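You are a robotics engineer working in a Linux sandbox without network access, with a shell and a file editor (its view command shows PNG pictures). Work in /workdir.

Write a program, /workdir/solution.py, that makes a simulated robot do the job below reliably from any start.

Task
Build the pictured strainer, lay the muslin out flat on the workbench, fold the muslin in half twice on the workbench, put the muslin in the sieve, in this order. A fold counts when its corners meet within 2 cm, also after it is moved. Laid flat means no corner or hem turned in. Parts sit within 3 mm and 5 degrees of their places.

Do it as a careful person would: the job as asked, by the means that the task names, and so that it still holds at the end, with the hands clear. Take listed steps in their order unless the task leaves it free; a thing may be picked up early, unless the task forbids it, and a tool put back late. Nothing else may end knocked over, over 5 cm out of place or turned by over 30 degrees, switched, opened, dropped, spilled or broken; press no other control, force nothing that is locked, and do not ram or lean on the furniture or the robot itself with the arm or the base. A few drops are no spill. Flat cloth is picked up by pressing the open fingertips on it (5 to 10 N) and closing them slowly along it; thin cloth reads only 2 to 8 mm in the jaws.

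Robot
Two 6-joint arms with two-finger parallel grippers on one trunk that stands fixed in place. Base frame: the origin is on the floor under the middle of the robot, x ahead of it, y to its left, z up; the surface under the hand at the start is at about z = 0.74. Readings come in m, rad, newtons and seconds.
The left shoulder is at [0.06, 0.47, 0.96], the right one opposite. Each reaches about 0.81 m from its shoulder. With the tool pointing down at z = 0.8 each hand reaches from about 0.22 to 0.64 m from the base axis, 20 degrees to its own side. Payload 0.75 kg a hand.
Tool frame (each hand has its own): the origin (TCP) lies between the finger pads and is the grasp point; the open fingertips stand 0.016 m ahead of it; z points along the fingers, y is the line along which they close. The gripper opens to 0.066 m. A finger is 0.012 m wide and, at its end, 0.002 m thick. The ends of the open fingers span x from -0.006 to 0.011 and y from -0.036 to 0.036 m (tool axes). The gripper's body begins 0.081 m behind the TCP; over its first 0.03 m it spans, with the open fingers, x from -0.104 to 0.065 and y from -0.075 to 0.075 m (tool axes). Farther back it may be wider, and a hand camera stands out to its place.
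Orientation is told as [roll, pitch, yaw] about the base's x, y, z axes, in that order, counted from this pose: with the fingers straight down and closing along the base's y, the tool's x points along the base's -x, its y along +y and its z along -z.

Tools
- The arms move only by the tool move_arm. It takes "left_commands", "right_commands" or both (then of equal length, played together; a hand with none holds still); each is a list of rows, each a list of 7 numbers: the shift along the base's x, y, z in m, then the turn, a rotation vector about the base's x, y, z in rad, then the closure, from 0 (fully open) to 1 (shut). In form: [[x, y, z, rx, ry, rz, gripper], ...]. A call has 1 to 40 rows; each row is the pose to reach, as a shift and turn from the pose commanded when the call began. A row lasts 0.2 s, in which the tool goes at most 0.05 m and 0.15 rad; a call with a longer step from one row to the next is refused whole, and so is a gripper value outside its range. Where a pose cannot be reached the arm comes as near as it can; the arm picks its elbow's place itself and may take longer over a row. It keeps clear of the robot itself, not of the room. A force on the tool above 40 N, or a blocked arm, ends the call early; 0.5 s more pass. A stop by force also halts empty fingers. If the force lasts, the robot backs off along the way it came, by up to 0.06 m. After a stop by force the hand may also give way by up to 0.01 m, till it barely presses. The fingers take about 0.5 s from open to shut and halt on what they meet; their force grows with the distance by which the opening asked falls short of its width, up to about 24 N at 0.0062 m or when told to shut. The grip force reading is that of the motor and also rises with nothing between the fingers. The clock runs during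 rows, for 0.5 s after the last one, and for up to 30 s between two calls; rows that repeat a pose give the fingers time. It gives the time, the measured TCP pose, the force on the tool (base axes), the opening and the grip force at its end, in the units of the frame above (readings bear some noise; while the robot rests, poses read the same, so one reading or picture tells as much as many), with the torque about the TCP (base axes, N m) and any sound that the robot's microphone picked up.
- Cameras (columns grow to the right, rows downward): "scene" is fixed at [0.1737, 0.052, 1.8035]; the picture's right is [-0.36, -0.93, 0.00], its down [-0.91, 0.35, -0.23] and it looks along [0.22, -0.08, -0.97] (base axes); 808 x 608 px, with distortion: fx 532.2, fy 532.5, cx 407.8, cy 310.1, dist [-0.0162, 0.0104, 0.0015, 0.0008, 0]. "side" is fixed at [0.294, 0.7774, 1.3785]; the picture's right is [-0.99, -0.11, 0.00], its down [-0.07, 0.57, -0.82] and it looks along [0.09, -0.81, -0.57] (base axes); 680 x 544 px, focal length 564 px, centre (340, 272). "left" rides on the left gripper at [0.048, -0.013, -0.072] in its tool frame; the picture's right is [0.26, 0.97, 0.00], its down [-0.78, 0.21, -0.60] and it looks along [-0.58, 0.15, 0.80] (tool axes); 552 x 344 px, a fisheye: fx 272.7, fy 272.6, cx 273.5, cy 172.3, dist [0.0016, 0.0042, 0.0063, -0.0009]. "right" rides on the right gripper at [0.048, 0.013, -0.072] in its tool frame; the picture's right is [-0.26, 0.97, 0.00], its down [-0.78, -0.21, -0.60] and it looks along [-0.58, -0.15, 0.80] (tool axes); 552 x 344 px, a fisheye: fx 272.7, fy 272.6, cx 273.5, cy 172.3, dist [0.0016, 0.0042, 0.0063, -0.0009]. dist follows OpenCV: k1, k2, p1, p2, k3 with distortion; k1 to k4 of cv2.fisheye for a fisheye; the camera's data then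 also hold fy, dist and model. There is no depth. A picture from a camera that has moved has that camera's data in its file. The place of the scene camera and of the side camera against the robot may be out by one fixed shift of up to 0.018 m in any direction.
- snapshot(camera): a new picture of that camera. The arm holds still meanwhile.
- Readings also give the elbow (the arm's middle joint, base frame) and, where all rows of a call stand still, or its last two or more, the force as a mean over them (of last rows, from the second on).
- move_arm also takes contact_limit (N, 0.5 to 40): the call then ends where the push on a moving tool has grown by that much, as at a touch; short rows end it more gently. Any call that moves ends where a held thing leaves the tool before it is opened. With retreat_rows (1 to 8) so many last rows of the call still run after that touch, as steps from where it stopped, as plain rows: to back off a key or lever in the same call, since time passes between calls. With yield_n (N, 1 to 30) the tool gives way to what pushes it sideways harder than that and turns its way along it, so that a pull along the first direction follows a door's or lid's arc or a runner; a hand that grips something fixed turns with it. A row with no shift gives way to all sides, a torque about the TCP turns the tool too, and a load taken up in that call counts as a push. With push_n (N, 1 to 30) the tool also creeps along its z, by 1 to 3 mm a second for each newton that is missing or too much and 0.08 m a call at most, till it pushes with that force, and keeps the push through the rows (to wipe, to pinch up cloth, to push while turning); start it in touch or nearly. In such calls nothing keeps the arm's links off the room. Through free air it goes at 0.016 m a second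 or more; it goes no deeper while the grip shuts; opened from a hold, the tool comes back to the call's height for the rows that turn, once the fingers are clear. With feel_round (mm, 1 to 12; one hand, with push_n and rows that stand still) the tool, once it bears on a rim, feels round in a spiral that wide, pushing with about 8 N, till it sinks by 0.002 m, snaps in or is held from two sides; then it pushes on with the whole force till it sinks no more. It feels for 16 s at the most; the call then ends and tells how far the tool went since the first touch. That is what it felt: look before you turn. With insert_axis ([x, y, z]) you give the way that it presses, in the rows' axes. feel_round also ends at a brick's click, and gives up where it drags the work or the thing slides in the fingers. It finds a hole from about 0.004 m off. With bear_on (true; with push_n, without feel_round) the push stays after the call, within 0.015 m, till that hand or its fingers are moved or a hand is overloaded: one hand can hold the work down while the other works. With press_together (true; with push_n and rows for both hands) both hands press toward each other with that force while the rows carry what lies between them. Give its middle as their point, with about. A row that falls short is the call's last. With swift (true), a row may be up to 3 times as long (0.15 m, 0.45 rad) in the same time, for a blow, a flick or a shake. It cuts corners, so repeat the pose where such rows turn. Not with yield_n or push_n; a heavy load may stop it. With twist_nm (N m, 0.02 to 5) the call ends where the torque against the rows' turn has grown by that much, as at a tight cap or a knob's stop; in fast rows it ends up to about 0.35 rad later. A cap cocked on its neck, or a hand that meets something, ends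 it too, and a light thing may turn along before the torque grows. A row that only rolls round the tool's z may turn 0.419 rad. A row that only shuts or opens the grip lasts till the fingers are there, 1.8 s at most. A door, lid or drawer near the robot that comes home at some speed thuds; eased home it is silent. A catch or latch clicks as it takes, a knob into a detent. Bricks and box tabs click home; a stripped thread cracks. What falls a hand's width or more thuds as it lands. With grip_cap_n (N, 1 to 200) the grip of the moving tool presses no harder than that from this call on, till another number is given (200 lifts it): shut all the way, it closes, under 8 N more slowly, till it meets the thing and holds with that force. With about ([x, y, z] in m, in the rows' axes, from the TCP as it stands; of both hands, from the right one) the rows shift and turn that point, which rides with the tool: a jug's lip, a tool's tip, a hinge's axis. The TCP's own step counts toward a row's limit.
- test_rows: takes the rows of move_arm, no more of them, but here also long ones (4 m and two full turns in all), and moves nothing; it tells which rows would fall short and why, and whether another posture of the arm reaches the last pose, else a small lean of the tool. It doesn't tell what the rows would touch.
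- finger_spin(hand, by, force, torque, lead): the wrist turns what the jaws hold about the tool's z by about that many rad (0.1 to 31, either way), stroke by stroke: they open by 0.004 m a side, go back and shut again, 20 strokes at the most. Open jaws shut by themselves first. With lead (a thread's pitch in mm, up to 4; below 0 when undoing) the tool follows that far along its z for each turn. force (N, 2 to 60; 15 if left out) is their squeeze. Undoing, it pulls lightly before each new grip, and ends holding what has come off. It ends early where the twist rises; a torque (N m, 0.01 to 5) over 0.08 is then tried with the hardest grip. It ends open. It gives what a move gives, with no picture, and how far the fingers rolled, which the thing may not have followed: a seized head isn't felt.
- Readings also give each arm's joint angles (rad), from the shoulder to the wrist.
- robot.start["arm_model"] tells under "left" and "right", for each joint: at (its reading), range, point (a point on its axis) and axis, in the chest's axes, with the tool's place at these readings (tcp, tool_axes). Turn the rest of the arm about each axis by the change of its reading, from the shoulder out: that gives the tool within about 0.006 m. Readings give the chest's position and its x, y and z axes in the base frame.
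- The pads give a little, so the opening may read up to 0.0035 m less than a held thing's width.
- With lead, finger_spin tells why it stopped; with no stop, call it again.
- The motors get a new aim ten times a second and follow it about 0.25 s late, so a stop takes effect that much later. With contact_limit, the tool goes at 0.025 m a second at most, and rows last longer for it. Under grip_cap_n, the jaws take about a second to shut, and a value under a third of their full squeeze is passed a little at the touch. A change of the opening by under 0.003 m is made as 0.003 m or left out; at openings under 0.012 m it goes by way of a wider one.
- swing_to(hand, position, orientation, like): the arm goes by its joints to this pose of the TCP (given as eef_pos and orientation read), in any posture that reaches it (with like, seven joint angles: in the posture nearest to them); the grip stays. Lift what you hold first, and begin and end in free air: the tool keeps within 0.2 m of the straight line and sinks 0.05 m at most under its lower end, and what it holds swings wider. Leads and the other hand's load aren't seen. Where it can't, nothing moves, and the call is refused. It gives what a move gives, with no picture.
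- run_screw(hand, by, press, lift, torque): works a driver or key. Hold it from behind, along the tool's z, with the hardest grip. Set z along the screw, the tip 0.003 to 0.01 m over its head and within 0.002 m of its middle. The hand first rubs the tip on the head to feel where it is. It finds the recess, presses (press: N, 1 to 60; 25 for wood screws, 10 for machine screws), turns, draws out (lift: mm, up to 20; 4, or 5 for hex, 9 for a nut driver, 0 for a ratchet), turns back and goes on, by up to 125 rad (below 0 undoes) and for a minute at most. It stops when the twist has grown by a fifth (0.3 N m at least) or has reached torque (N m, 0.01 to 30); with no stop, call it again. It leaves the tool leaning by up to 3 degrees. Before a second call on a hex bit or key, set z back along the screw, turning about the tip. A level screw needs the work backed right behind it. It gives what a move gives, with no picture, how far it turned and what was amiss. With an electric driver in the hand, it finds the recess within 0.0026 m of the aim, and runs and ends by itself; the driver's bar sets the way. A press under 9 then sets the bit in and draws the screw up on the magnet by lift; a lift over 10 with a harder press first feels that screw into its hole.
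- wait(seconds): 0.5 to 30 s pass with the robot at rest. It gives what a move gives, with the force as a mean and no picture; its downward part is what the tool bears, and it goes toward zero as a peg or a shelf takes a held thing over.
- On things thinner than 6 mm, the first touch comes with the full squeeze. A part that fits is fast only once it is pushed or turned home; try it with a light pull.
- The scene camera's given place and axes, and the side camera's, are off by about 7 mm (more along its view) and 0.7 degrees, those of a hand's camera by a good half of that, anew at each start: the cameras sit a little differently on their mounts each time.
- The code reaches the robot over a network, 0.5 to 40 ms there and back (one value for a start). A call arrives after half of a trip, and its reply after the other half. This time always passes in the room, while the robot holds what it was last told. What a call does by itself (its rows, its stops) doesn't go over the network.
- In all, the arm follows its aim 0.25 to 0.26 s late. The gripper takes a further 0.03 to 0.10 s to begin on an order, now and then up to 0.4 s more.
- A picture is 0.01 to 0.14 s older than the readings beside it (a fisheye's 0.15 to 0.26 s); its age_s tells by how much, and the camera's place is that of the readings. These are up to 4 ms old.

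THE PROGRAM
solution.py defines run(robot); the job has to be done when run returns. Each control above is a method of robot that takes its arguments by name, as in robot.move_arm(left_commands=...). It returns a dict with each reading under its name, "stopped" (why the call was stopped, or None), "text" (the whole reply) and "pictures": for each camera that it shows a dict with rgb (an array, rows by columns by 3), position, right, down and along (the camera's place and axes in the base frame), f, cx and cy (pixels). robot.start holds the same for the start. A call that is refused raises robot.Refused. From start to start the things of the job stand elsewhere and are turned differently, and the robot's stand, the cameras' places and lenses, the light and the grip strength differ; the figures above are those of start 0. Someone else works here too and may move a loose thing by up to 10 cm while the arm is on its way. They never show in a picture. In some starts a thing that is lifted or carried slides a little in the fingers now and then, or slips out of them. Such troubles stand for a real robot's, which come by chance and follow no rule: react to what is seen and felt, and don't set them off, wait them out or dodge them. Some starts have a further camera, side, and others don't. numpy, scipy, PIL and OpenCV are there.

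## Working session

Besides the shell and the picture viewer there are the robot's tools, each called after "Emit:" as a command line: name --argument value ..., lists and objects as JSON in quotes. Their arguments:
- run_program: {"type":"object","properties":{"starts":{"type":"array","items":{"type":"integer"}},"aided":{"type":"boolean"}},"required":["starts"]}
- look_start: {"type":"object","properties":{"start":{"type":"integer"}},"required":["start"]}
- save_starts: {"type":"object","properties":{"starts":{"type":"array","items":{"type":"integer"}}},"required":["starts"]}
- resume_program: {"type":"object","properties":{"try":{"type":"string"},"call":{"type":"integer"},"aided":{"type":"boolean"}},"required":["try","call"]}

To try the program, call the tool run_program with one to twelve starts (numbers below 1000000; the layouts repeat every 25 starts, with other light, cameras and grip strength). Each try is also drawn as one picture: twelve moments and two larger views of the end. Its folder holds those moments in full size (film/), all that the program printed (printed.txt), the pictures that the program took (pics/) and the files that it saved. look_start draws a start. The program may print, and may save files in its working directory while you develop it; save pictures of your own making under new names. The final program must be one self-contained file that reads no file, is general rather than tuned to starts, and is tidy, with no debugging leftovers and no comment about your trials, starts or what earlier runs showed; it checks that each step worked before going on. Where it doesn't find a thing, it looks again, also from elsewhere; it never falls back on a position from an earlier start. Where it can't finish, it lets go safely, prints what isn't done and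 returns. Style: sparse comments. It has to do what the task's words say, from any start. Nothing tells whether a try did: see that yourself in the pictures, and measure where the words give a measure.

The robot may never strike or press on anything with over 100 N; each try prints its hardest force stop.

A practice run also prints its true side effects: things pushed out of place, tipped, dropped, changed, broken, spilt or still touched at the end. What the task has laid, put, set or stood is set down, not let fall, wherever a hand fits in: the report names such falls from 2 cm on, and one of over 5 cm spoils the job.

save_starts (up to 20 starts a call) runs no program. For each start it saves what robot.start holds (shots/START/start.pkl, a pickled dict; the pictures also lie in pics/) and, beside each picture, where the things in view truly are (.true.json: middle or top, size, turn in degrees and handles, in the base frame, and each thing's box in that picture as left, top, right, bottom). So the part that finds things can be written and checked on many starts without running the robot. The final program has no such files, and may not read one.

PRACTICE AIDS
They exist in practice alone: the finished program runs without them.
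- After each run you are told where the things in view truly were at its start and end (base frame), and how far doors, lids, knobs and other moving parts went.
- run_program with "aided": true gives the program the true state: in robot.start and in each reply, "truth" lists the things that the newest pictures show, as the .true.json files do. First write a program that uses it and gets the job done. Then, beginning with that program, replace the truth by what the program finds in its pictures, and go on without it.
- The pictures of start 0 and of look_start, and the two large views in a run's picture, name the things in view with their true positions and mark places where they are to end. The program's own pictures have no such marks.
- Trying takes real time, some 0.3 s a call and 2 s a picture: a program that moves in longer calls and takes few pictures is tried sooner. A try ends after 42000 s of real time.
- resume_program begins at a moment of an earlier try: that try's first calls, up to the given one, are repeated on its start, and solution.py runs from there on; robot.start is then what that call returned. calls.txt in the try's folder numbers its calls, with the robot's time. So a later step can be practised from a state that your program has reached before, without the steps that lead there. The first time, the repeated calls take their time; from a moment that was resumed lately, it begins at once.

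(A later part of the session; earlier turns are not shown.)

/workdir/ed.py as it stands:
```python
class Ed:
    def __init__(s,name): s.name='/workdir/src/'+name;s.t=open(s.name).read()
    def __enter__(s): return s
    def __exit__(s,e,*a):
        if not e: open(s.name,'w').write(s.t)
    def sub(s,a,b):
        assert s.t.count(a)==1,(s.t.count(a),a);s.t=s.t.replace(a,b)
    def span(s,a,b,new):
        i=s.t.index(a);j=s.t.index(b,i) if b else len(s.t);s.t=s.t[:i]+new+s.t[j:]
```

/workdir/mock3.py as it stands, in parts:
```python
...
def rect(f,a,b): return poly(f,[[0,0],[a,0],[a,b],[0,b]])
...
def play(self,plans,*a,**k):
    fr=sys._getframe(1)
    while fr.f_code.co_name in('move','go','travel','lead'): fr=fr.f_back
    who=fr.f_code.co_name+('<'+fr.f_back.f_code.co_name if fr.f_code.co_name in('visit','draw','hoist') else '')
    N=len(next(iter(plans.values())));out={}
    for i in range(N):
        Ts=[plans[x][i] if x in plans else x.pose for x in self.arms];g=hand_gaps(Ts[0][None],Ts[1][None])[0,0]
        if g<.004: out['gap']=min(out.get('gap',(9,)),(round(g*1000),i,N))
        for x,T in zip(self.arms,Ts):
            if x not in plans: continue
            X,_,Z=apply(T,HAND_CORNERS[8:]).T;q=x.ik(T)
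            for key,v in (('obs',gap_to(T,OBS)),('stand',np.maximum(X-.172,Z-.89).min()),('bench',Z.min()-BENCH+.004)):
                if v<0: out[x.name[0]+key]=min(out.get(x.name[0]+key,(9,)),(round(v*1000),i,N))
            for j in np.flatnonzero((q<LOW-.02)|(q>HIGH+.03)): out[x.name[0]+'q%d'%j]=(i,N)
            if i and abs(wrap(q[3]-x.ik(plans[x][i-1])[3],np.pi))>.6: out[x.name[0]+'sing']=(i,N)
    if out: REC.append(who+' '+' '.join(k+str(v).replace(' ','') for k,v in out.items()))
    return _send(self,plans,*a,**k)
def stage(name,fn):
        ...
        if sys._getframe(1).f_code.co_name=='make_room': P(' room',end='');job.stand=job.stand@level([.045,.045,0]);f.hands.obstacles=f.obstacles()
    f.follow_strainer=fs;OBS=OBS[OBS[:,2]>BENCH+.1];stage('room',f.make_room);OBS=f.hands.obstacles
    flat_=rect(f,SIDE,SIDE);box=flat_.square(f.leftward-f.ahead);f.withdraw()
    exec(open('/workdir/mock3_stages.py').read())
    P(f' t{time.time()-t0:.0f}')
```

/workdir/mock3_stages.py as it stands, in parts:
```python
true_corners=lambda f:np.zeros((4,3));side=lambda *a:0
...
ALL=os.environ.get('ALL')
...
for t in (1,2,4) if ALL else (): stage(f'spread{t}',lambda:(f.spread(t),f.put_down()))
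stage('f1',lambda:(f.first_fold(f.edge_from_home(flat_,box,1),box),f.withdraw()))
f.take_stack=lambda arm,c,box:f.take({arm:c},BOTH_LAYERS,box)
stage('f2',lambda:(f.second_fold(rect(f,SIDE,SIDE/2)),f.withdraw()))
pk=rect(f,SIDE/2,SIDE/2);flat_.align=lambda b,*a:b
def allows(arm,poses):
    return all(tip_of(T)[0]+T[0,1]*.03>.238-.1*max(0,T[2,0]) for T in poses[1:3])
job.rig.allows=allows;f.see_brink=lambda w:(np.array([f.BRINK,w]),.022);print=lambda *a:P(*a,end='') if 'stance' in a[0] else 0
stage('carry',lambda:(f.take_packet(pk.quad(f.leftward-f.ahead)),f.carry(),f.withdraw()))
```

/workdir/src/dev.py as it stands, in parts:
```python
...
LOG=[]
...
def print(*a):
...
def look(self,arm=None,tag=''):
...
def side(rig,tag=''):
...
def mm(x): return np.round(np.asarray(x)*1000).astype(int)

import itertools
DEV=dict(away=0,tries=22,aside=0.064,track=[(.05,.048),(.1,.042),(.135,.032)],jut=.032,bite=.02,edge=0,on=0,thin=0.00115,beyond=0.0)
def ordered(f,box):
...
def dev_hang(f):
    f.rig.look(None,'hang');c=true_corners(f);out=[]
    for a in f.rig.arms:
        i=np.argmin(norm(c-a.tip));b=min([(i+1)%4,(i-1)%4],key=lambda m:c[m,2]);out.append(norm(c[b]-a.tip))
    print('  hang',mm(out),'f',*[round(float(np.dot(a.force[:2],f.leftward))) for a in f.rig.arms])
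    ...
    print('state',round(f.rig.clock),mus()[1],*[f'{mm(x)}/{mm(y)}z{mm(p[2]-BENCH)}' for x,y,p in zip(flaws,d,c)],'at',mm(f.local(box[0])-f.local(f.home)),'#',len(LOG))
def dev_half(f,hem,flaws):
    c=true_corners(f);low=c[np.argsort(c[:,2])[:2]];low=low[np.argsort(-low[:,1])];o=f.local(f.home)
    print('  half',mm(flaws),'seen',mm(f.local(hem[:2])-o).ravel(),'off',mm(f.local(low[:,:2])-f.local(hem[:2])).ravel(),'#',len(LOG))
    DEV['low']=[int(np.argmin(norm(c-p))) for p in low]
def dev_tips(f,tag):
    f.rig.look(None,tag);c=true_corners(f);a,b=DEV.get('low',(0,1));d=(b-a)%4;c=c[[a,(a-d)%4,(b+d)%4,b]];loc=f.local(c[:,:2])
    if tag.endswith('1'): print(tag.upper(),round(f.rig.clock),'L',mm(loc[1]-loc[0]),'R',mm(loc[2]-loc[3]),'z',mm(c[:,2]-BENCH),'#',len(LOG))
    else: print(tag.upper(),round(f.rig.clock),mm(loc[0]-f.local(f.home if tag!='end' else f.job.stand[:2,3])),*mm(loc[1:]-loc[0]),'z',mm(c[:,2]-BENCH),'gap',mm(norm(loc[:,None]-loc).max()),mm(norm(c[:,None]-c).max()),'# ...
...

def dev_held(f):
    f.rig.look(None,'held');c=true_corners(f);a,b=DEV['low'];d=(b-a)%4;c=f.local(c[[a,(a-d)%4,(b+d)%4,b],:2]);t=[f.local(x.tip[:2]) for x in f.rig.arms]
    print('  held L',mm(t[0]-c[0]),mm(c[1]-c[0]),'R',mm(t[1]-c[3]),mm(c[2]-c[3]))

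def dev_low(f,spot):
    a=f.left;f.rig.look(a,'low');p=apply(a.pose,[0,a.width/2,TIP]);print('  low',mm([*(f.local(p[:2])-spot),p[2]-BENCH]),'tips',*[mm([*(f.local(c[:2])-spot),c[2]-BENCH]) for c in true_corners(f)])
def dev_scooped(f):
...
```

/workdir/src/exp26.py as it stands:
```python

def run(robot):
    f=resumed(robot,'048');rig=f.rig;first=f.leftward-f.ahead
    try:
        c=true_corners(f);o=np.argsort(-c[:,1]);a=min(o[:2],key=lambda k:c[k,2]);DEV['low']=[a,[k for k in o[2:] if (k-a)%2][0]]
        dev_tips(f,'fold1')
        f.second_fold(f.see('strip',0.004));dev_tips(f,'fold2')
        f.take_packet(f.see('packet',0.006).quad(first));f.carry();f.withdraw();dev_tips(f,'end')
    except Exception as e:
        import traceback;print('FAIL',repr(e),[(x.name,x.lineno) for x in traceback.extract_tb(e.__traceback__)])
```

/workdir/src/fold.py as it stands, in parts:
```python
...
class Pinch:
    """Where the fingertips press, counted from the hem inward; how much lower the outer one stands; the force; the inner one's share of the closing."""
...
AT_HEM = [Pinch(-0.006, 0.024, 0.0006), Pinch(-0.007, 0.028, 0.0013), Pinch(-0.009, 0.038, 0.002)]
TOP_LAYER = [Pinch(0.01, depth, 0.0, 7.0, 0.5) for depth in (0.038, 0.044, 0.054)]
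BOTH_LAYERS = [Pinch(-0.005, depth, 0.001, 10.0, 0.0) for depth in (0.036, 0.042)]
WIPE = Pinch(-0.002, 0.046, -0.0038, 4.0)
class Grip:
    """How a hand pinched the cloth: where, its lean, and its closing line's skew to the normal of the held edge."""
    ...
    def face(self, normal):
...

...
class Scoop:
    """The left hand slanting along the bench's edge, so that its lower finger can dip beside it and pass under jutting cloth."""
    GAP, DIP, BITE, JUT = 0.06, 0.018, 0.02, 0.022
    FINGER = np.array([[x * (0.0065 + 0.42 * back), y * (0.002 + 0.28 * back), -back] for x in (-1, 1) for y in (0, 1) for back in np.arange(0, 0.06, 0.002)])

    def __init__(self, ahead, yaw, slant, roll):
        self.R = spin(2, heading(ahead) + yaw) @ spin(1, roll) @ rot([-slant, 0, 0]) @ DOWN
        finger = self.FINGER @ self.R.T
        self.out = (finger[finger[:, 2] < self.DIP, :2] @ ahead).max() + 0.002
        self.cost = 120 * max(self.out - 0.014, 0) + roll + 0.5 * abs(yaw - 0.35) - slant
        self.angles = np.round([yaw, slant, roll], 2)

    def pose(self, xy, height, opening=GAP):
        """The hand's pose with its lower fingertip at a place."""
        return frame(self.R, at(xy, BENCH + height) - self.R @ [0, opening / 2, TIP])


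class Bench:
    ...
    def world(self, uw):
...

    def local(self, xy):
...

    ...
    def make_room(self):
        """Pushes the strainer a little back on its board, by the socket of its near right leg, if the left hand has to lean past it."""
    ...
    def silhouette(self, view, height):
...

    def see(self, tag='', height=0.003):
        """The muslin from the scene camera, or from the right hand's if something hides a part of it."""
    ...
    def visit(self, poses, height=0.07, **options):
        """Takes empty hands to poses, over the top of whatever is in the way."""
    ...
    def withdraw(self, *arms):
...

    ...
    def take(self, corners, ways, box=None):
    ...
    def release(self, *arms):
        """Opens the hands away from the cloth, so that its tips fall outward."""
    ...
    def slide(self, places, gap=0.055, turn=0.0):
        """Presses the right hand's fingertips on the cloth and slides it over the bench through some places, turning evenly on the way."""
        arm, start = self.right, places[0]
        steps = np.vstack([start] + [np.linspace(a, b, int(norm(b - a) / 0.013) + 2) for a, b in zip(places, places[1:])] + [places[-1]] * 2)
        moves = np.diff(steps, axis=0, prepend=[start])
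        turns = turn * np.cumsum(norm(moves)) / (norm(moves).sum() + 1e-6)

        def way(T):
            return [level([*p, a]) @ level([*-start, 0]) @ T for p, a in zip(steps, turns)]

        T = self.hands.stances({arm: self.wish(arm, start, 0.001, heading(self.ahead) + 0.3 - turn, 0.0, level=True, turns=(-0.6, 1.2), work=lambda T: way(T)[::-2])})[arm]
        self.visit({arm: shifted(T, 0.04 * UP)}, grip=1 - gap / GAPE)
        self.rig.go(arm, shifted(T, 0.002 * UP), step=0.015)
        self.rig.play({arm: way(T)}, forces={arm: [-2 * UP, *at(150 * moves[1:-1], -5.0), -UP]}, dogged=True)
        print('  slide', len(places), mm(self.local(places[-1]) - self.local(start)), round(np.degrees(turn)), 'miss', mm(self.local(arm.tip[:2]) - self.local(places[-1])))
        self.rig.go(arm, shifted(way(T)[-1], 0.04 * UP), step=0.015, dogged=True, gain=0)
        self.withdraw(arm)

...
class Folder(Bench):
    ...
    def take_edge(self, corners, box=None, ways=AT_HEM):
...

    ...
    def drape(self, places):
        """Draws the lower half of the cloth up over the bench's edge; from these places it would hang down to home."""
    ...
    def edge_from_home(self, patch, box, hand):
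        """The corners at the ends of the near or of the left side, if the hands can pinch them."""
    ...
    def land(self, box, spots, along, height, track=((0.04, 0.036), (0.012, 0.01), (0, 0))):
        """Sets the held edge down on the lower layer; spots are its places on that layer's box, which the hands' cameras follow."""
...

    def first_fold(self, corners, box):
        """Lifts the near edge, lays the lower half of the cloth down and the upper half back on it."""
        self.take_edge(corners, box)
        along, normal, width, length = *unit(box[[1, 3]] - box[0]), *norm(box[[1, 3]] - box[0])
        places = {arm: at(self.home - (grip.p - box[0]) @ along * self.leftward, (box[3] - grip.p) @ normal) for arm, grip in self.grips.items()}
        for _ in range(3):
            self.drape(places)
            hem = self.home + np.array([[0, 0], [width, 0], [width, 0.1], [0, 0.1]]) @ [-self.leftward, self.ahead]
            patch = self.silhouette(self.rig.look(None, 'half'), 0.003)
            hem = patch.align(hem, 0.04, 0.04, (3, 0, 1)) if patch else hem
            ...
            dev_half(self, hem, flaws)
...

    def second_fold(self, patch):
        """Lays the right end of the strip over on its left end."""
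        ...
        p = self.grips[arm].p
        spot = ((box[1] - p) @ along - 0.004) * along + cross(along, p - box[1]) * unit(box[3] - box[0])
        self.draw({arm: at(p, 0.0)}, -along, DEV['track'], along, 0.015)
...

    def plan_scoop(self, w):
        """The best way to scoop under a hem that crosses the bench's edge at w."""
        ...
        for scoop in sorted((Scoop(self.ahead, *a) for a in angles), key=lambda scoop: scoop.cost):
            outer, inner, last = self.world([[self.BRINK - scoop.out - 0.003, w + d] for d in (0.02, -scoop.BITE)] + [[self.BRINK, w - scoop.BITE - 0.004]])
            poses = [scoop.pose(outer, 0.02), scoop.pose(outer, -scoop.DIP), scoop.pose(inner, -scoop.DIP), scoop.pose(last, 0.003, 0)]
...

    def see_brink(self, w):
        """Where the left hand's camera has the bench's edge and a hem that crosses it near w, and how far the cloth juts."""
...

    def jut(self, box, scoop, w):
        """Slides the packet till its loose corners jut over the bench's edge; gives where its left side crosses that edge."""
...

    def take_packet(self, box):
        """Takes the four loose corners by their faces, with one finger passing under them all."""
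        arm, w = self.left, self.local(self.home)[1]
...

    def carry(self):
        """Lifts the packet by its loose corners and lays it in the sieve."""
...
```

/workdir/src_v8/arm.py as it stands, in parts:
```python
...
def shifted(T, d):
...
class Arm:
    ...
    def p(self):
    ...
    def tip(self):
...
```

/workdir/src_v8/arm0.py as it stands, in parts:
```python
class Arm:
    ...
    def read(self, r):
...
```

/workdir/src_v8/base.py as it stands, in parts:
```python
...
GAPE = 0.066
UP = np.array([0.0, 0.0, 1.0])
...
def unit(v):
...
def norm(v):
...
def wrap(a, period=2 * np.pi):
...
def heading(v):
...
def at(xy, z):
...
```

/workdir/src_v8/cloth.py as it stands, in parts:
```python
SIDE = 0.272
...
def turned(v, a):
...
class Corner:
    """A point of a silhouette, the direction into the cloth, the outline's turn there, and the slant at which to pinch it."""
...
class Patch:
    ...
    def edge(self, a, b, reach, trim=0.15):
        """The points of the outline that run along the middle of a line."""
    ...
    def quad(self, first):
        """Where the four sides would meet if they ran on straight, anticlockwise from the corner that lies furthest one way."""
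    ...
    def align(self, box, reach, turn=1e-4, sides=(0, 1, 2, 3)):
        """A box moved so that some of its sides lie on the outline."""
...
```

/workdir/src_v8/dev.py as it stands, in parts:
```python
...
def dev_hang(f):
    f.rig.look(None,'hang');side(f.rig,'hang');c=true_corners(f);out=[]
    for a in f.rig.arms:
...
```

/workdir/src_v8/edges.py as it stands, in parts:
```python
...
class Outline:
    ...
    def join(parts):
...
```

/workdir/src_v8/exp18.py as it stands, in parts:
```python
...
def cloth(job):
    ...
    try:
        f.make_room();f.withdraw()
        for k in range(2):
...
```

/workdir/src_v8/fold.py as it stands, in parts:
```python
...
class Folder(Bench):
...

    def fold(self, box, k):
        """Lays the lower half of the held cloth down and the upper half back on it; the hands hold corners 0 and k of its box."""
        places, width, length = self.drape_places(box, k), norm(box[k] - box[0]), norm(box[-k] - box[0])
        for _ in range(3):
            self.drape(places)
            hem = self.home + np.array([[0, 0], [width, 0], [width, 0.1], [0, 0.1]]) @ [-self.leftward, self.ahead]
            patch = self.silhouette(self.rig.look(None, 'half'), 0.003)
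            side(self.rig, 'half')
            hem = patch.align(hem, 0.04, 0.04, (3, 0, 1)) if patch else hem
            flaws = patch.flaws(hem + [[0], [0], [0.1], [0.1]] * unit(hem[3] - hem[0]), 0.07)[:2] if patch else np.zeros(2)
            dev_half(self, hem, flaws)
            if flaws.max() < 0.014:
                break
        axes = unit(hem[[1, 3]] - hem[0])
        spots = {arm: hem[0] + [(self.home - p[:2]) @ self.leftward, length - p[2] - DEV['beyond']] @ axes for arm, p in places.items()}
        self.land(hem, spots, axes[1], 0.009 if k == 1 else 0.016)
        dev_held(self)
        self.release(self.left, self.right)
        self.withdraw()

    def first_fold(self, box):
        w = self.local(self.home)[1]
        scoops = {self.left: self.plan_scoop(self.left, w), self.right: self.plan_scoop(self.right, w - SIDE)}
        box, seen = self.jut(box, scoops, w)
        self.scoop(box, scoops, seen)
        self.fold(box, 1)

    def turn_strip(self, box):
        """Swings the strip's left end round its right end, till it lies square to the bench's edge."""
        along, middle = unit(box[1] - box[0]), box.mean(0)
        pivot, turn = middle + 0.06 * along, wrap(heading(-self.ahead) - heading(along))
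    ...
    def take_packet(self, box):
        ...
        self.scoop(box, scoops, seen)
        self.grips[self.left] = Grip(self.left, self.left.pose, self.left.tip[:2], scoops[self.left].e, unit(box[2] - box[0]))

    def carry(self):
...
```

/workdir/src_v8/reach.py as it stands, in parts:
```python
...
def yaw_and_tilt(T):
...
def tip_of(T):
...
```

Emit:
resume_program --try "048_start3" --call 307 --aided true

```text
start 3: the program ran to its end; ended at 549 s after 63 calls; force stops 0; side effects: none; picture: runs/055_start3/film.png
truly, at the start (base frame, m): bamboo leg middle [0.389, 0.159, 0.81], turned 90.0 degrees; bamboo leg middle [0.389, 0.099, 0.81], turned 90.0 degrees; bamboo leg middle [0.39, 0.039, 0.81], turned 90.0 degrees; bamboo leg middle [0.39, -0.021, 0.81], turned 90.0 degrees; sieve middle [0.617, 0.281, 0.772], turned -86.0 degrees; muslin middle [0.439, -0.291, 0.76], its own corners [[0.523, -0.286, 0.746], [0.464, -0.236, 0.741], [0.362, -0.235, 0.741], [0.435, -0.39, 0.741]], 22% lying open; workbench top [0.66, -0.255, 0.74], turned 90.0 degrees; sieve top [0.617, 0.281, 0.772], turned 94.0 degrees; parts board middle [0.514, 0.13, 0.75], turned -90.0 degrees; drip stand middle [0.55, 0.01, 0.771], turned -90.0 degrees; basket middle [0.442, -0.626, 0.765], turned -90.0 degrees
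truly, at the end (base frame, m): bamboo leg middle [0.509, 0.147, 0.816], turned 96.0 degrees; bamboo leg middle [0.513, -0.029, 0.816], turned 77.0 degrees; bamboo leg middle [0.689, -0.025, 0.816], turned 103.0 degrees; sieve middle [0.599, 0.061, 0.883], turned -88.0 degrees; muslin middle [0.596, 0.039, 0.89], its own corners [[0.515, 0.111, 0.887], [0.521, 0.128, 0.892], [0.523, 0.11, 0.884], [0.592, -0.07, 0.852]], 35% lying open; workbench top [0.66, -0.255, 0.74], turned 90.0 degrees; sieve top [0.599, 0.061, 0.883], turned 92.0 degrees; basket middle [0.442, -0.626, 0.765], turned -90.0 degrees; parts board middle [0.514, 0.128, 0.75], turned -90.0 degrees; steel platter middle [0.617, -0.625, 0.752], turned -90.0 degrees; drip stand middle [0.599, 0.061, 0.771], turned -89.0 degrees; small balance middle [0.555, -0.84, 0.772], turned -90.0 degrees; yellow key middle [0.477, -0.891, 0.773], slid to -0.0 (shut 0.0, open 0.002)
truly, parts that move: yellow key slides from 0 (shut) to 2 (open) mm: -0 at the start, -0 to -0 on the way, -0 at the end
```

```bash
cd /workdir; cat runs/055_start3/log.txt; python3 tags.py 5 .7 055_start3 right:,left:,fold2,jutted,end,side:
```

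```text
strainer 0.56 [50 50] 0
FOLD1 475 L [-3 -2] R [4 3] z [11 13  2  1] # 2
  pinch B0 r2.1 t57 s0 # 5
  hang [355 120] f 0 -6
  stub [-4 -1]
  land [0 3]
  land [0 5]
  land [0 4]
HELD2 490 [18 -1] [-3  0] [  7 -28] [  4 -41] z [ 9 10 46 26] gap 42 47 # 11
FOLD2 494 [15  0] [ 0 -1] [ 7 19] [6 4] z [ 5  6  8 15] gap 21 21 # 13
  stance [0.3 0.6 0. ] 13
  slide 2 [-47  -6] 13 miss [5 3]
JUTTED 505 [-38 -15] [ 0 -1] [ 2 19] [1 3] z [ 5  6  8 15] gap 20 20 # 15
  brink [-4  7  9] # 16
  slide 2 [-13  -7] 0 miss [5 4]
JUTTED 523 [-49 -23] [0 0] [ 2 21] [-2  5] z [-4 -3 -4  4] gap 21 21 # 17
  brink [-4  2 22] # 18
  low [-13   9 -17] tips [-25 -19   4] [-20  -3  -4] [-23 -24  -3] [-23 -24  -4]
  low [ -1 -20   5] tips [-18 -27  29] [-13 -14  23] [-20 -24  12] [-19 -26  10]
  scooped 2.8 [-24   3  15] [-14   9  23] [-23   3   2] [-25   1  -3] # 21
UP 537 [-74   0] [ 55 -36] [ 67 -23] [ 62 -35] z [166 385 395 397] gap 71 242 # 22
DOWN 544 [256  62] [-63 179] [-57 177] [-67 176] z [113 157 182 169] gap 189 198 # 25
END 549 [  -9 -131] [-67 181] [-68 199] [-75 182] z [112 144 152 147] gap 210 214 # 26
```

View /workdir/v/a.png

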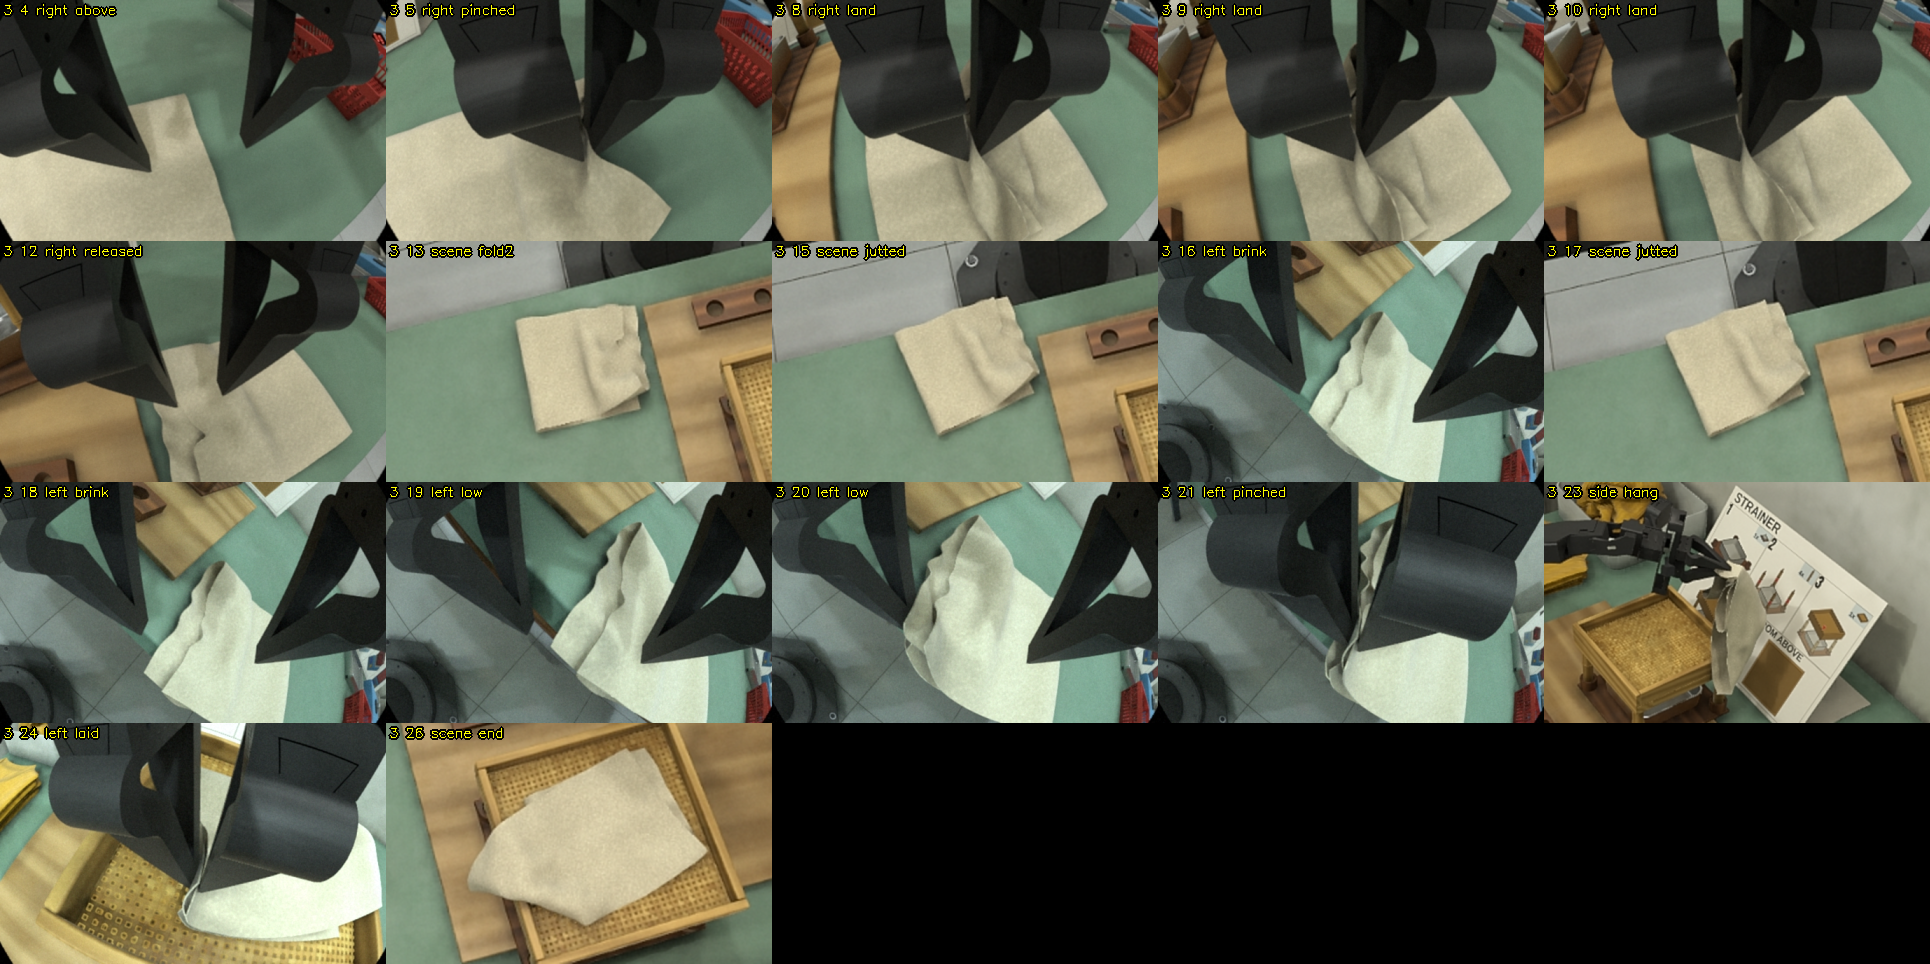

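```bash
cd /workdir && cp src/fold.py src/fold_roll.py && python3 - <<'EOF'
from ed import *
with Ed('fold.py') as e:
    e.sub("GAP, DIP, BITE, JUT = 0.06, 0.018, 0.02, 0.022","GAP, DIP, JUT = 0.06, 0.018, 0.021")
    e.sub("0.5 * abs(yaw - 0.35)","0.5 * abs(yaw - 0.5)")
    e.sub("for d in (0.02, -scoop.BITE)] + [[self.BRINK, w - scoop.BITE - 0.004]])","for d in (0.016, -0.03)] + [[self.BRINK, w - 0.036]])")
    e.sub("""        print('  slide', len(places)""","""        if turn:
            self.rig.play({arm: [shifted(way(T)[-1], at(np.clip(places[-1] - arm.tip[:2], -0.01, 0.01), 0.0))] * 2}, forces={arm: [-4 * UP, -UP]}, dogged=True)
        print('  slide', len(places)""")
    e.span('    def first_fold(','    def plan_scoop(','''    def fold(self, box, k):
        """Lays the lower half of the held cloth down and the upper half back on it; the hands hold corners 0 and k of its box."""
        along, normal, width, length = *unit(box[[k, -k]] - box[0]), *norm(box[[k, -k]] - box[0])
        places = {arm: at(self.home - (grip.p - box[0]) @ along * self.leftward, (box[-k] - grip.p) @ normal) for arm, grip in self.grips.items()}
        for _ in range(3):
            self.drape(places)
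            hem = self.home + np.array([[0, 0], [width, 0], [width, 0.1], [0, 0.1]]) @ [-self.leftward, self.ahead]
            patch = self.silhouette(self.rig.look(None, 'half'), 0.003)
            side(self.rig, 'half')
            hem = patch.align(hem, 0.04, 0.04, (3, 0, 1)) if patch else hem
            flaws = patch.flaws(hem + [[0], [0], [0.1], [0.1]] * unit(hem[3] - hem[0]), 0.07)[:2] if patch else np.zeros(2)
            dev_half(self, hem, flaws)
            if flaws.max() < 0.014:
                break
        axes = unit(hem[[1, 3]] - hem[0])
        spots = {arm: hem[0] + [(self.home - p[:2]) @ self.leftward, length - p[2] - DEV['beyond']] @ axes for arm, p in places.items()}
        self.land(hem, spots, axes[1], 0.012 if k == 1 else 0.015)
        dev_held(self)
        self.release(self.left, self.right)
        self.withdraw()

    def take_side(self, box, k):
        """Scoops a box's near left corner with the left hand and pinches corner k with the right."""
        box = self.scoop(box, -k, 0.02)
        inward = unit(unit(box[[0, 2]] - box[k]).sum(0))
        self.take({self.right: Corner(box[k], inward, slant=-k * np.pi / 4)}, AT_HEM, box)
        for grip in self.grips.values():
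            grip.face(k * self.ahead)

''')
    e.span('    def jut(','    def carry(','''    def shove(self, box, goal):
        """Slides the cloth from a box to another near the bench's edge, pressing so far off its middle that it turns by itself."""
        shift, turn, (along, normal) = (goal - box).mean(0), wrap(heading(goal[1] - goal[0]) - heading(box[1] - box[0])), unit(box[[1, 3]] - box[0])
        aside = np.clip((0.27 * norm(box[2] - box[0])) ** 2 * turn / min(shift @ normal, -0.005), *np.array([-0.27, 0.27]) * norm(box[1] - box[0]))
        start = box[:2].mean(0) + 0.05 * normal + aside * along
        self.slide([start, goal[0] + turned(start - box[0], turn)], 0.05, turn + 1e-6)

    def jut(self, box, scoop, w):
        """Slides the cloth till its near left corner juts over the bench's edge; gives its box and where its left side crosses that edge."""
        slant = np.clip((self.EDGE - w) / norm(box[3] - box[0]), 0.12, 0.25)
        corner = self.world([self.BRINK - scoop.JUT - 0.012 * slant, w - scoop.JUT * slant])
        for attempt in range(4):
            goal = corner + turned(box - box[0], slant + heading(-self.leftward) - heading(box[1] - box[0]))
            self.shove(box, goal)
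            patch, box = self.silhouette(self.rig.look(None, 'jut'), 0.004), goal
            for reach in (0.025, 0.01) if patch else ():
                box = patch.align(box, reach, 0.1, (1, 2, 3))
            print('  jutted', mm(self.local(box[0]) - self.local(corner)), round(np.degrees(heading(box[1] - box[0]) - heading(-self.leftward))), '#', len(LOG))
            self.visit({self.left: scoop.pose(self.world([self.BRINK - 0.012, w + 0.016]), 0.025)}, grip=1 - scoop.GAP / GAPE)
            spot, jut = self.see_brink(w)
            if abs(jut - scoop.JUT) < 0.004 + 0.001 * attempt:
                return box, spot - [0, scoop.out * slant]
            corner += ((box[0] - corner) @ self.ahead + jut - scoop.JUT) * self.ahead
            self.withdraw(self.left)
        raise Slip

    def scoop(self, box, k, deep):
        """Takes the near left corner by its faces, with one finger passing so deep under all layers; corner k is to hang below it. Gives the cloth's box."""
        arm, w = self.left, self.local(self.home)[1]
        scoop = self.plan_scoop(w)
        (box, spot), out, dip, gap = self.jut(box, scoop, w), scoop.out, scoop.DIP, scoop.GAP
        track = [(out, 0.012, h) for h in (0.005, -0.01, -dip, -dip)] + [(out, d, -dip) for d in np.linspace(0.004, -deep, 4)]
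        track += [(u, -deep - d, h) for u, d, h in ((out - 0.001, 0.001, -0.012), (0.011, 0.002, -0.005), (0.009, 0.005, 0.002), (0.005, 0.007, 0.005))]
        gaps = np.r_[[gap] * len(track), np.linspace(gap, 0, 8), 0, 0]
        poses = [scoop.pose(self.world(spot + [-u, d]), h, g) for (u, d, h), g in zip(track + track[-1:] * 10, gaps)]
        self.rig.play({arm: poses[:4]}, gain=0, dogged=True)
        dev_low(self, spot)
        self.rig.play({arm: poses[4:8]}, gain=0, dogged=True)
        dev_low(self, spot)
        self.rig.play({arm: poses[8:]}, {arm: 1 - gaps[8:] / GAPE}, gain=0, dogged=True)
        dev_scooped(self)
        if arm.width < DEV['thin']:
            raise Slip
        self.grips[arm] = Grip(arm, arm.pose, box[0] + [0.017, 0.014] @ unit(box[[1, 3]] - box[0]), -unit(arm.pose[:2, 1]), unit(box[k] - box[0]))
        return box

''')
with Ed('dev.py') as e:
    e.span('def dev_held(','def dev_low(','''def dev_held(f):
    for a in f.rig.arms: f.rig.look(a,'held')
    c=true_corners(f);B=f.bench[:3,:3]
    print('  held',*[a.name[0]+' '+' '.join(str(mm((p-a.tip)@B)) for p in c[np.argsort(c[:,2])] if norm(p-a.tip)<.07) for a in f.rig.arms])
''')
    e.span('def dev_half(','def dev_tips(','''def dev_half(f,hem,flaws):
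    c=true_corners(f);low=c[np.argsort(c[:,2])[:2]];low=low[np.argsort(-low[:,1])];o=f.local(f.home);wide=norm(hem[1]-hem[0])>.2
    print('  half',mm(flaws),'seen',mm(f.local(hem[:2])-o).ravel(),'off',mm(f.local(low[:,:2])-f.local(hem[:1+wide])).ravel(),'#',len(LOG))
    if wide: DEV['low']=[int(np.argmin(norm(c-p))) for p in low]
''')
    e.sub("f.rig.look(None,'hang');","f.rig.look(None,'hang');side(f.rig,'hang');")
    e.sub("beyond=0.0","beyond=0.002")
with Ed('exp26.py') as e:
    e.sub("f.second_fold(f.see('strip',0.004));","box=f.take_side(f.see('strip',0.004).quad(first),-1);f.fold(box,-1);")
    e.sub("f.take_packet(f.see('packet',0.006).quad(first))","f.scoop(f.see('packet',0.006).quad(first),2,0.026)")
with Ed('fold.py') as e:
    e.sub("            grip.face(k * self.ahead)\n","            grip.face(k * self.ahead)\n        return box\n")
s=open('mock3_stages.py').read()
s=s[:s.index("stage('f1'")]+'''def allows(arm,poses):
    return all(tip_of(T)[0]+T[0,1]*.03>.238-.1*max(0,T[2,0]) for T in poses[1:3])
job.rig.allows=allows;f.see_brink=lambda w:(np.array([f.BRINK,w]),.022);print=lambda *a:P(*a,end='') if 'stance' in a[0] else 0
flat_.align=lambda b,*a:b;flat_.flaws=lambda *a:np.zeros(4);first=f.leftward-f.ahead
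def att(tag):
    def show(f,*a):
        if os.environ.get('ATT'): P(' '+tag,*[np.round([yaw_and_tilt(x.pose)[0],*yaw_and_tilt(x.pose)[1]],1) for x in f.rig.arms],end='')
    return show
if ALL: stage('f1',lambda:(f.take_edge(f.edge_from_home(flat_,box,1),box),f.fold(box,1)))
dev_hang=att('hang');dev_held=att('held');dev_pinch=att('pinch')
stage('f2',lambda:f.fold(f.take_side(rect(f,SIDE,SIDE/2).quad(first),-1),-1))
dev_hang=dev_held=dev_pinch=lambda *a:0
stage('carry',lambda:(f.scoop(rect(f,SIDE/2,SIDE/2).quad(first),2,.026),f.carry(),f.withdraw()))
'''
open('mock3_stages.py','w').write(s)
s=open('mock3.py').read().replace("np.maximum(X-.172,Z-.89)","np.maximum(X-.147,Z-.89)").replace("stage('room',f.make_room)","f.make_room()")
open('mock3.py','w').write(s)
EOF
./mk.sh src/dev.py src/exp26.py; cat > m3.sh <<'EOF'
#!/bin/bash
cd /workdir; timeout 550 python3 mock3.py $(seq 0 12) > /tmp/a.txt 2>&1 & timeout 550 python3 mock3.py $(seq 13 24) > /tmp/b.txt 2>&1; wait; cat /tmp/a.txt /tmp/b.txt | tr -s ' ' | cut -c1-${W:-250}
EOF
chmod +x m3.sh; ATT=1 ./m3.sh
```

```text
0 [-208 -166] room stance [0.5 0.52 0.15] 13 pinch [ 0.6 0.1 -0.5] [-0. -0.7 0. ] hang [-1.6 0. -0.6] [-1.5 -0. 1. ] held [-1.9 0.1 -0.4] [-1.3 -0.2 0.7] stance [0.5 0.52 0.15] 13 t5
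1 [-216 -142] room stance [0.5 0.6 0. ] 10 pinch [ 0.4 0.2 -0.6] [-0.3 -0.4 0.1] hang [-1.7 0.1 -0.6] [-1.6 0.1 0.8] held [-2. 0.4 -0.4] [-1.3 -0.1 0.4] stance [0.5 0.6 0. ] 10 t3
2 [-216 -238] stance [0.5 0.45 0. ] 11 pinch [ 0.4 0.2 -0.4] [-0.9 -0.4 0.4] hang [-1.6 0. -0.3] [-1.6 -0.1 1.5] held [-1.9 -0. -0.4] [-0.5 -0.5 0.4]
 f2: stroke gap(2,0,3) | stroke gap(-2,8,12) | stroke gap(-4,1,3) stance [0.5 0.45 0. ] 11 t3
3 [-216 -142] room stance [0.4 0.68 0. ] 11 pinch [ 0.4 0.3 -0.6] [-0.3 -0.4 0.1] hang [-1.6 0.1 -0.6] [-1.6 0. 0.9] held [-1.8 0.4 -0.3] [-1.1 -0.2 0.4] stance [0.4 0.68 0. ] 11 t3
4 [-188 -182] stance [0.5 0.45 0. ] 11
 f2:Slip()@take_side stance [0.5 0.45 0. ] 11
 carry: slide gap(-58,6,9) | slide gap(-56,0,2) | slide gap(-58,1,4) | visit<withdraw gap(-42,0,26) t2
5 [-192 -182] stance [0.6 0.45 0.1 ] 11
 f2:Slip()@take_side stance [0.6 0.45 0.1 ] 11
 carry: slide gap(-50,6,9) | slide gap(-49,0,2) | slide gap(-47,0,4) | visit<withdraw gap(-33,0,24) t2
6 [-216 -142] room stance [0.3 0.68 0.05] 14 pinch [ 0.4 0.2 -0.7] [-0.2 -0.6 0.1] hang [-1.5 0.1 -0.7] [-1.5 -0.1 1. ] held [-1.7 0.3 -0.4] [-1.1 -0.3 0.6] stance [0.3 0.68 0.05] 14 t4
7 [-212 -154] room stance [0.5 0.75 0.2 ] 12 pinch [ 0.6 0.3 -0.8] [-0.2 -0.5 0.1] hang [-1.6 0.1 -0.5] [-1.5 -0. 1. ] held [-2.1 0.3 -0.3] [-1. -0.2 0.4] stance [0.5 0.75 0.2 ] 12 t4
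8 [-212 -158] room stance [0.5 0.52 0. ] 10 pinch [ 0.4 0.2 -0.5] [-0.2 -0.6 0.1] hang [-1.6 -0. -0.5] [-1.6 0.1 1. ] held [-1.9 0. -0.2] [-1.2 -0.2 0.6] stance [0.5 0.52 0. ] 10 t4
9 [-212 -142] room stance [0.6 0.45 0.4 ] 18 pinch [ 0.6 -0.1 -0.6] [-0.3 -0.6 0.2] hang [-1.8 0. -0.6] [-1.6 0.1 1. ] held [-2.4 -0.1 -0.5] [-1.3 -0.2 0.6] stance [0.6 0.45 0.4 ] 18 t5
10 [-188 -182] stance [0.5 0.45 0.15] 14
 f2:Slip()@take_side stance [0.5 0.45 0.15] 14
 carry: slide gap(-58,6,9) | slide gap(-57,0,2) | slide gap(-57,0,4) | visit<withdraw gap(-37,0,26) t2
11 [-192 -206] stance [0.5 0.6 0.1] 11 pinch [ 0.5 0.2 -0.6] [-0.5 -0.4 0.2] hang [-1.6 0. -0.2] [-1.5 -0. 1.3] held [-1.9 0.3 -0.3] [-0.8 -0.4 0.3] stance [0.5 0.6 0.1] 11 t4
12 [-216 -142] room stance [0.5 0.52 0.05] 11 pinch [ 0.4 0.2 -0.5] [-0.4 -0.4 0.2] hang [-1.7 0. -0.5] [-1.6 0.1 1. ] held [-2. 0.1 -0.3] [-1.2 -0.2 0.5] stance [0.5 0.52 0.05] 11 t4
13 [-188 -182] stance [0.4 0.52 0.1 ] 14
 f2:Slip()@take_side stance [0.4 0.52 0.1 ] 14
 carry: slide gap(-53,6,9) | slide gap(-52,0,2) | slide gap(-52,0,4) | visit<withdraw gap(-34,0,25) t2
14 [-208 -202] stance [0.4 0.45 0. ] 12
 f2:Slip()@take_side stance [0.4 0.45 0. ] 12
 carry: slide gap(-29,5,8) | slide gap(-26,0,2) | slide gap(-36,1,4) | visit<withdraw gap(-27,0,26) t1
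15 [-216 -142] room stance [0.3 0.82 0.05] 14 pinch [ 0.4 0.3 -0.8] [-0.3 -0.5 0.1] hang [-1.6 0.1 -0.7] [-1.5 -0. 1. ] held [-1.7 0.3 -0.4] [-1. -0.3 0.5] stance [0.3 0.82 0.05] 14 t3
16 [-212 -206] stance [0.2 0.45 0.15] 19
 f2:Slip()@take_side stance [0.2 0.45 0.15] 19
 carry: visit<slide gap(3,15,16) | slide gap(3,0,4) | slide gap(-34,5,8) | slide gap(-33,0,2) | slide gap(-39,2,4) | visit<withdraw gap(-33,0,31) t1
17 [-188 -182] stance [0.3 0.75 0.05] 14 pinch [ 0.4 0.3 -0.7] [-0.3 -0.5 0.2] hang [-1.5 0.1 -0.4] [-1.4 -0.1 1.2] held [-1.6 0.3 -0.3] [-0.8 -0.4 0.4]
 f2: scoop lsing(1,4) | stroke gap(1,1,3) robs(-2,0,3) | stroke gap(3,0,12) stance [0.3 0.75 0.05] 14
 carry: scoop lsing(1,4) | scoop lsing(2,4) t3
18 [-188 -182] room stance [0.6 0.45 0.2 ] 13 pinch [ 0.7 0.1 -0.5] [-0.1 -0.6 0.1] hang [-1.6 0. -0.5] [-1.5 -0. 1. ] held [-2. 0.2 -0.3] [-1.2 -0.3 0.6]
 f2: scoop lstand(-1,11,14) | hoist<drape lbench(-1,4,34) gap(4,11,34) stance [0.6 0.45 0.2 ] 13
 carry: scoop lstand(-1,11,14) t5
19 [-200 -174] room stance [0.5 0.6 0.15] 12 pinch [ 0.6 0.2 -0.6] [-0. -0.6 0. ] hang [-1.6 0. -0.5] [-1.5 -0. 0.9] held [-2. 0.1 -0.3] [-1.3 -0.2 0.6]
 f2: hoist<drape gap(2,7,43) stance [0.5 0.6 0.15] 12 t5
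20 [-196 -182] stance [0.2 0.45 0.15] 19
 f2:Slip()@take_side stance [0.2 0.45 0.15] 19
 carry: slide gap(-39,6,9) | slide gap(-38,0,2) | slide gap(-42,0,4) | visit<withdraw gap(-31,0,29) t1
21 [-192 -202] stance [0.5 0.45 0.15] 14 pinch [ 0.6 0.1 -0.5] [-0.2 -0.7 0.1] hang [-1.6 0. -0.4] [-1.5 -0.1 1.2] held [-1.9 0.1 -0.1] [-1. -0.4 0.6]
 f2: hoist<drape gap(2,11,34) stance [0.5 0.45 0.15] 14 t5
22 [-212 -154] room stance [0.4 0.52 0.1 ] 14 pinch [ 0.3 0.1 -0.5] [-0.2 -0.7 0.2] hang [-1.7 -0.1 -0.4] [-1.7 0.1 1.1] held [-1.9 0.1 -0.2] [-1.3 -0.2 0.7] stance [0.4 0.52 0.1 ] 14 t4
23 [-204 -186] stance [0.6 0.52 0. ] 9 pinch [ 0.7 0.4 -0.4] [-0.5 -0.4 0.2] hang [-1.5 0.1 -0.4] [-1.4 -0.2 1.3] held [-1.8 0.2 -0.2] [-0.6 -0.6 0.4]
 f2: stroke gap(3,2,3) | hoist<drape gap(4,2,35) stance [0.6 0.52 0. ] 9 t4
24 [-192 -182] room stance [0.5 0.52 0.1 ] 12 pinch [ 0.5 0.2 -0.5] [-0.2 -0.6 0.1] hang [-1.6 0. -0.4] [-1.6 0. 1. ] held [-1.9 0.1 -0.2] [-1.2 -0.2 0.6] stance [0.5 0.52 0.1 ] 12 t5
```

```bash
cd /workdir && python3 - <<'EOF'
from ed import *
old=open('src/fold_roll.py').read()
def part(a,b): i=old.index(a);return old[i:old.index(b,i)]
with Ed('fold.py') as e:
    e.span('    def fold(self, box, k):','    def plan_scoop(',part('    def first_fold(','    def plan_scoop('))
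    e.sub("[Pinch(-0.005, depth, 0.001, 10.0, 0.0) for depth in (0.036, 0.042)]","[Pinch(-0.004, depth, 0.0003, 12.0) for depth in (0.034, 0.042)]")
    e.sub("((box[1] - p) @ along - 0.004) * along","((box[1] - p) @ along + 0.003) * along")
    e.sub("def scoop(self, box, k, deep):","def scoop(self, box, deep=0.026):")
    e.sub('''"""Takes the near left corner by its faces, with one finger passing so deep under all layers; corner k is to hang below it. Gives the cloth's box."""''','''"""Takes the four loose corners by their faces, with one finger passing under them all."""''')
    e.sub("unit(box[k] - box[0]))\n        return box\n","unit(box[2] - box[0]))\n")
with Ed('exp26.py') as e:
    e.sub("box=f.take_side(f.see('strip',0.004).quad(first),-1);f.fold(box,-1);","f.second_fold(f.see('strip',0.004));")
    e.sub(",2,0.026)",")")
s=open('mock3_stages.py').read()
s=s.replace("(f.take_edge(f.edge_from_home(flat_,box,1),box),f.fold(box,1))","f.first_fold(f.edge_from_home(flat_,box,1),box)").replace("f.fold(f.take_side(rect(f,SIDE,SIDE/2).quad(first),-1),-1)","f.second_fold(rect(f,SIDE,SIDE/2))").replace(",2,.026)",")")
open('mock3_stages.py','w').write(s)
EOF
./mk.sh src/dev.py src/exp26.py; python3 mock3.py 3 7; cat > rl.sh <<'EOF'
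#!/bin/bash
cd /workdir; d=$(ls -d runs/*_start* | sort | tail -1); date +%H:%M; echo $d; cat $d/log.txt | cut -c1-170; python3 tags.py ${2:-5} ${3:-.7} ${d#runs/} ${1:-right:,left:,fold2,jut,end,side:}
EOF
chmod +x rl.sh
```

```text
3 [-216 -142] room  stance [0.4  0.68 0.  ] 11 t1
7 [-212 -154] room  stance [0.5  0.75 0.2 ] 12 t1
```

Emit:
resume_program --try "048_start3" --call 307 --aided true

```text
start 3: the program ran to its end; ended at 533 s after 54 calls; force stops 0; side effects: none; picture: runs/056_start3/film.png
truly, at the start (base frame, m): bamboo leg middle [0.389, 0.159, 0.81], turned 90.0 degrees; bamboo leg middle [0.389, 0.099, 0.81], turned 90.0 degrees; bamboo leg middle [0.39, 0.039, 0.81], turned 90.0 degrees; bamboo leg middle [0.39, -0.021, 0.81], turned 90.0 degrees; sieve middle [0.617, 0.281, 0.772], turned -86.0 degrees; muslin middle [0.439, -0.291, 0.76], its own corners [[0.523, -0.286, 0.746], [0.464, -0.236, 0.741], [0.362, -0.235, 0.741], [0.435, -0.39, 0.741]], 22% lying open; workbench top [0.66, -0.255, 0.74], turned 90.0 degrees; sieve top [0.617, 0.281, 0.772], turned 94.0 degrees; parts board middle [0.514, 0.13, 0.75], turned -90.0 degrees; drip stand middle [0.55, 0.01, 0.771], turned -90.0 degrees; basket middle [0.442, -0.626, 0.765], turned -90.0 degrees
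truly, at the end (base frame, m): bamboo leg middle [0.509, 0.147, 0.816], turned 97.0 degrees; bamboo leg middle [0.513, -0.029, 0.816], turned 77.0 degrees; bamboo leg middle [0.689, -0.025, 0.816], turned 103.0 degrees; sieve middle [0.599, 0.061, 0.883], turned -88.0 degrees; muslin middle [0.595, 0.083, 0.886], its own corners [[0.523, 0.12, 0.894], [0.526, 0.139, 0.896], [0.523, 0.138, 0.889], [0.525, 0.139, 0.888]], 26% lying open; workbench top [0.66, -0.255, 0.74], turned 90.0 degrees; sieve top [0.599, 0.061, 0.883], turned 92.0 degrees; basket middle [0.442, -0.626, 0.765], turned -90.0 degrees; parts board middle [0.514, 0.128, 0.75], turned -90.0 degrees; steel platter middle [0.617, -0.625, 0.752], turned -90.0 degrees; drip stand middle [0.599, 0.061, 0.771], turned -89.0 degrees; small balance middle [0.555, -0.84, 0.772], turned -90.0 degrees; yellow key middle [0.477, -0.891, 0.773], slid to -0.0 (shut 0.0, open 0.002)
truly, parts that move: yellow key slides from 0 (shut) to 2 (open) mm: -0 at the start, -0 to -0 on the way, -0 at the end
```

```bash
cd /workdir && ./rl.sh pinched,released,left:,fold2,end,side:
```

```text
08:23
runs/056_start3
strainer 0.56 [50 50] 0
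FOLD1 475 L [-3 -2] R [4 3] z [11 13  2  1] # 2
  pinch B0 r2.1 t55 s0 # 5
  hang [355 122] f 1 -6
  stub [-3 -1]
  land [0 3]
  land [0 4]
  land [ 0 11]
HELD2 489 [18  9] [-3 -1] [ 11 -61] [ -1 -51] z [ 9 10 34 32] gap 62 67 # 12
FOLD2 493 [18  9] [-2  0] [2 2] [ -4 -13] z [10 11 17  9] gap 16 18 # 14
  stance [0.5 0.6 0. ] 10
  slide 2 [-47   1] 14 miss [0 0]
  jutted [-2 -1] 9 # 16
  brink [-5  6 19] # 17
  low [ -9  12 -16] tips [-17 -20   7] [-14  -4  14] [-17  -7   8] [-16  -7   7]
  low [ -8 -27 -16] tips [-19 -26   8] [-15 -10  15] [-18 -14   9] [-16 -21   6]
  scooped 3.2 [-12   5  19] [-6 15 30] [-8 15 24] [-8 10 18] # 20
UP 520 [-15 -33] [1 8] [ 5 11] [ 0 -4] z [388 391 393 392] gap 16 16 # 21
DOWN 527 [208 237] [0 0] [ 4 -2] [-5 -5] z [175 182 187 172] gap 9 18 # 24
END 533 [-73  79] [-2 -1] [1 0] [ -2 -19] z [148 149 156 154] gap 19 20 # 25
```

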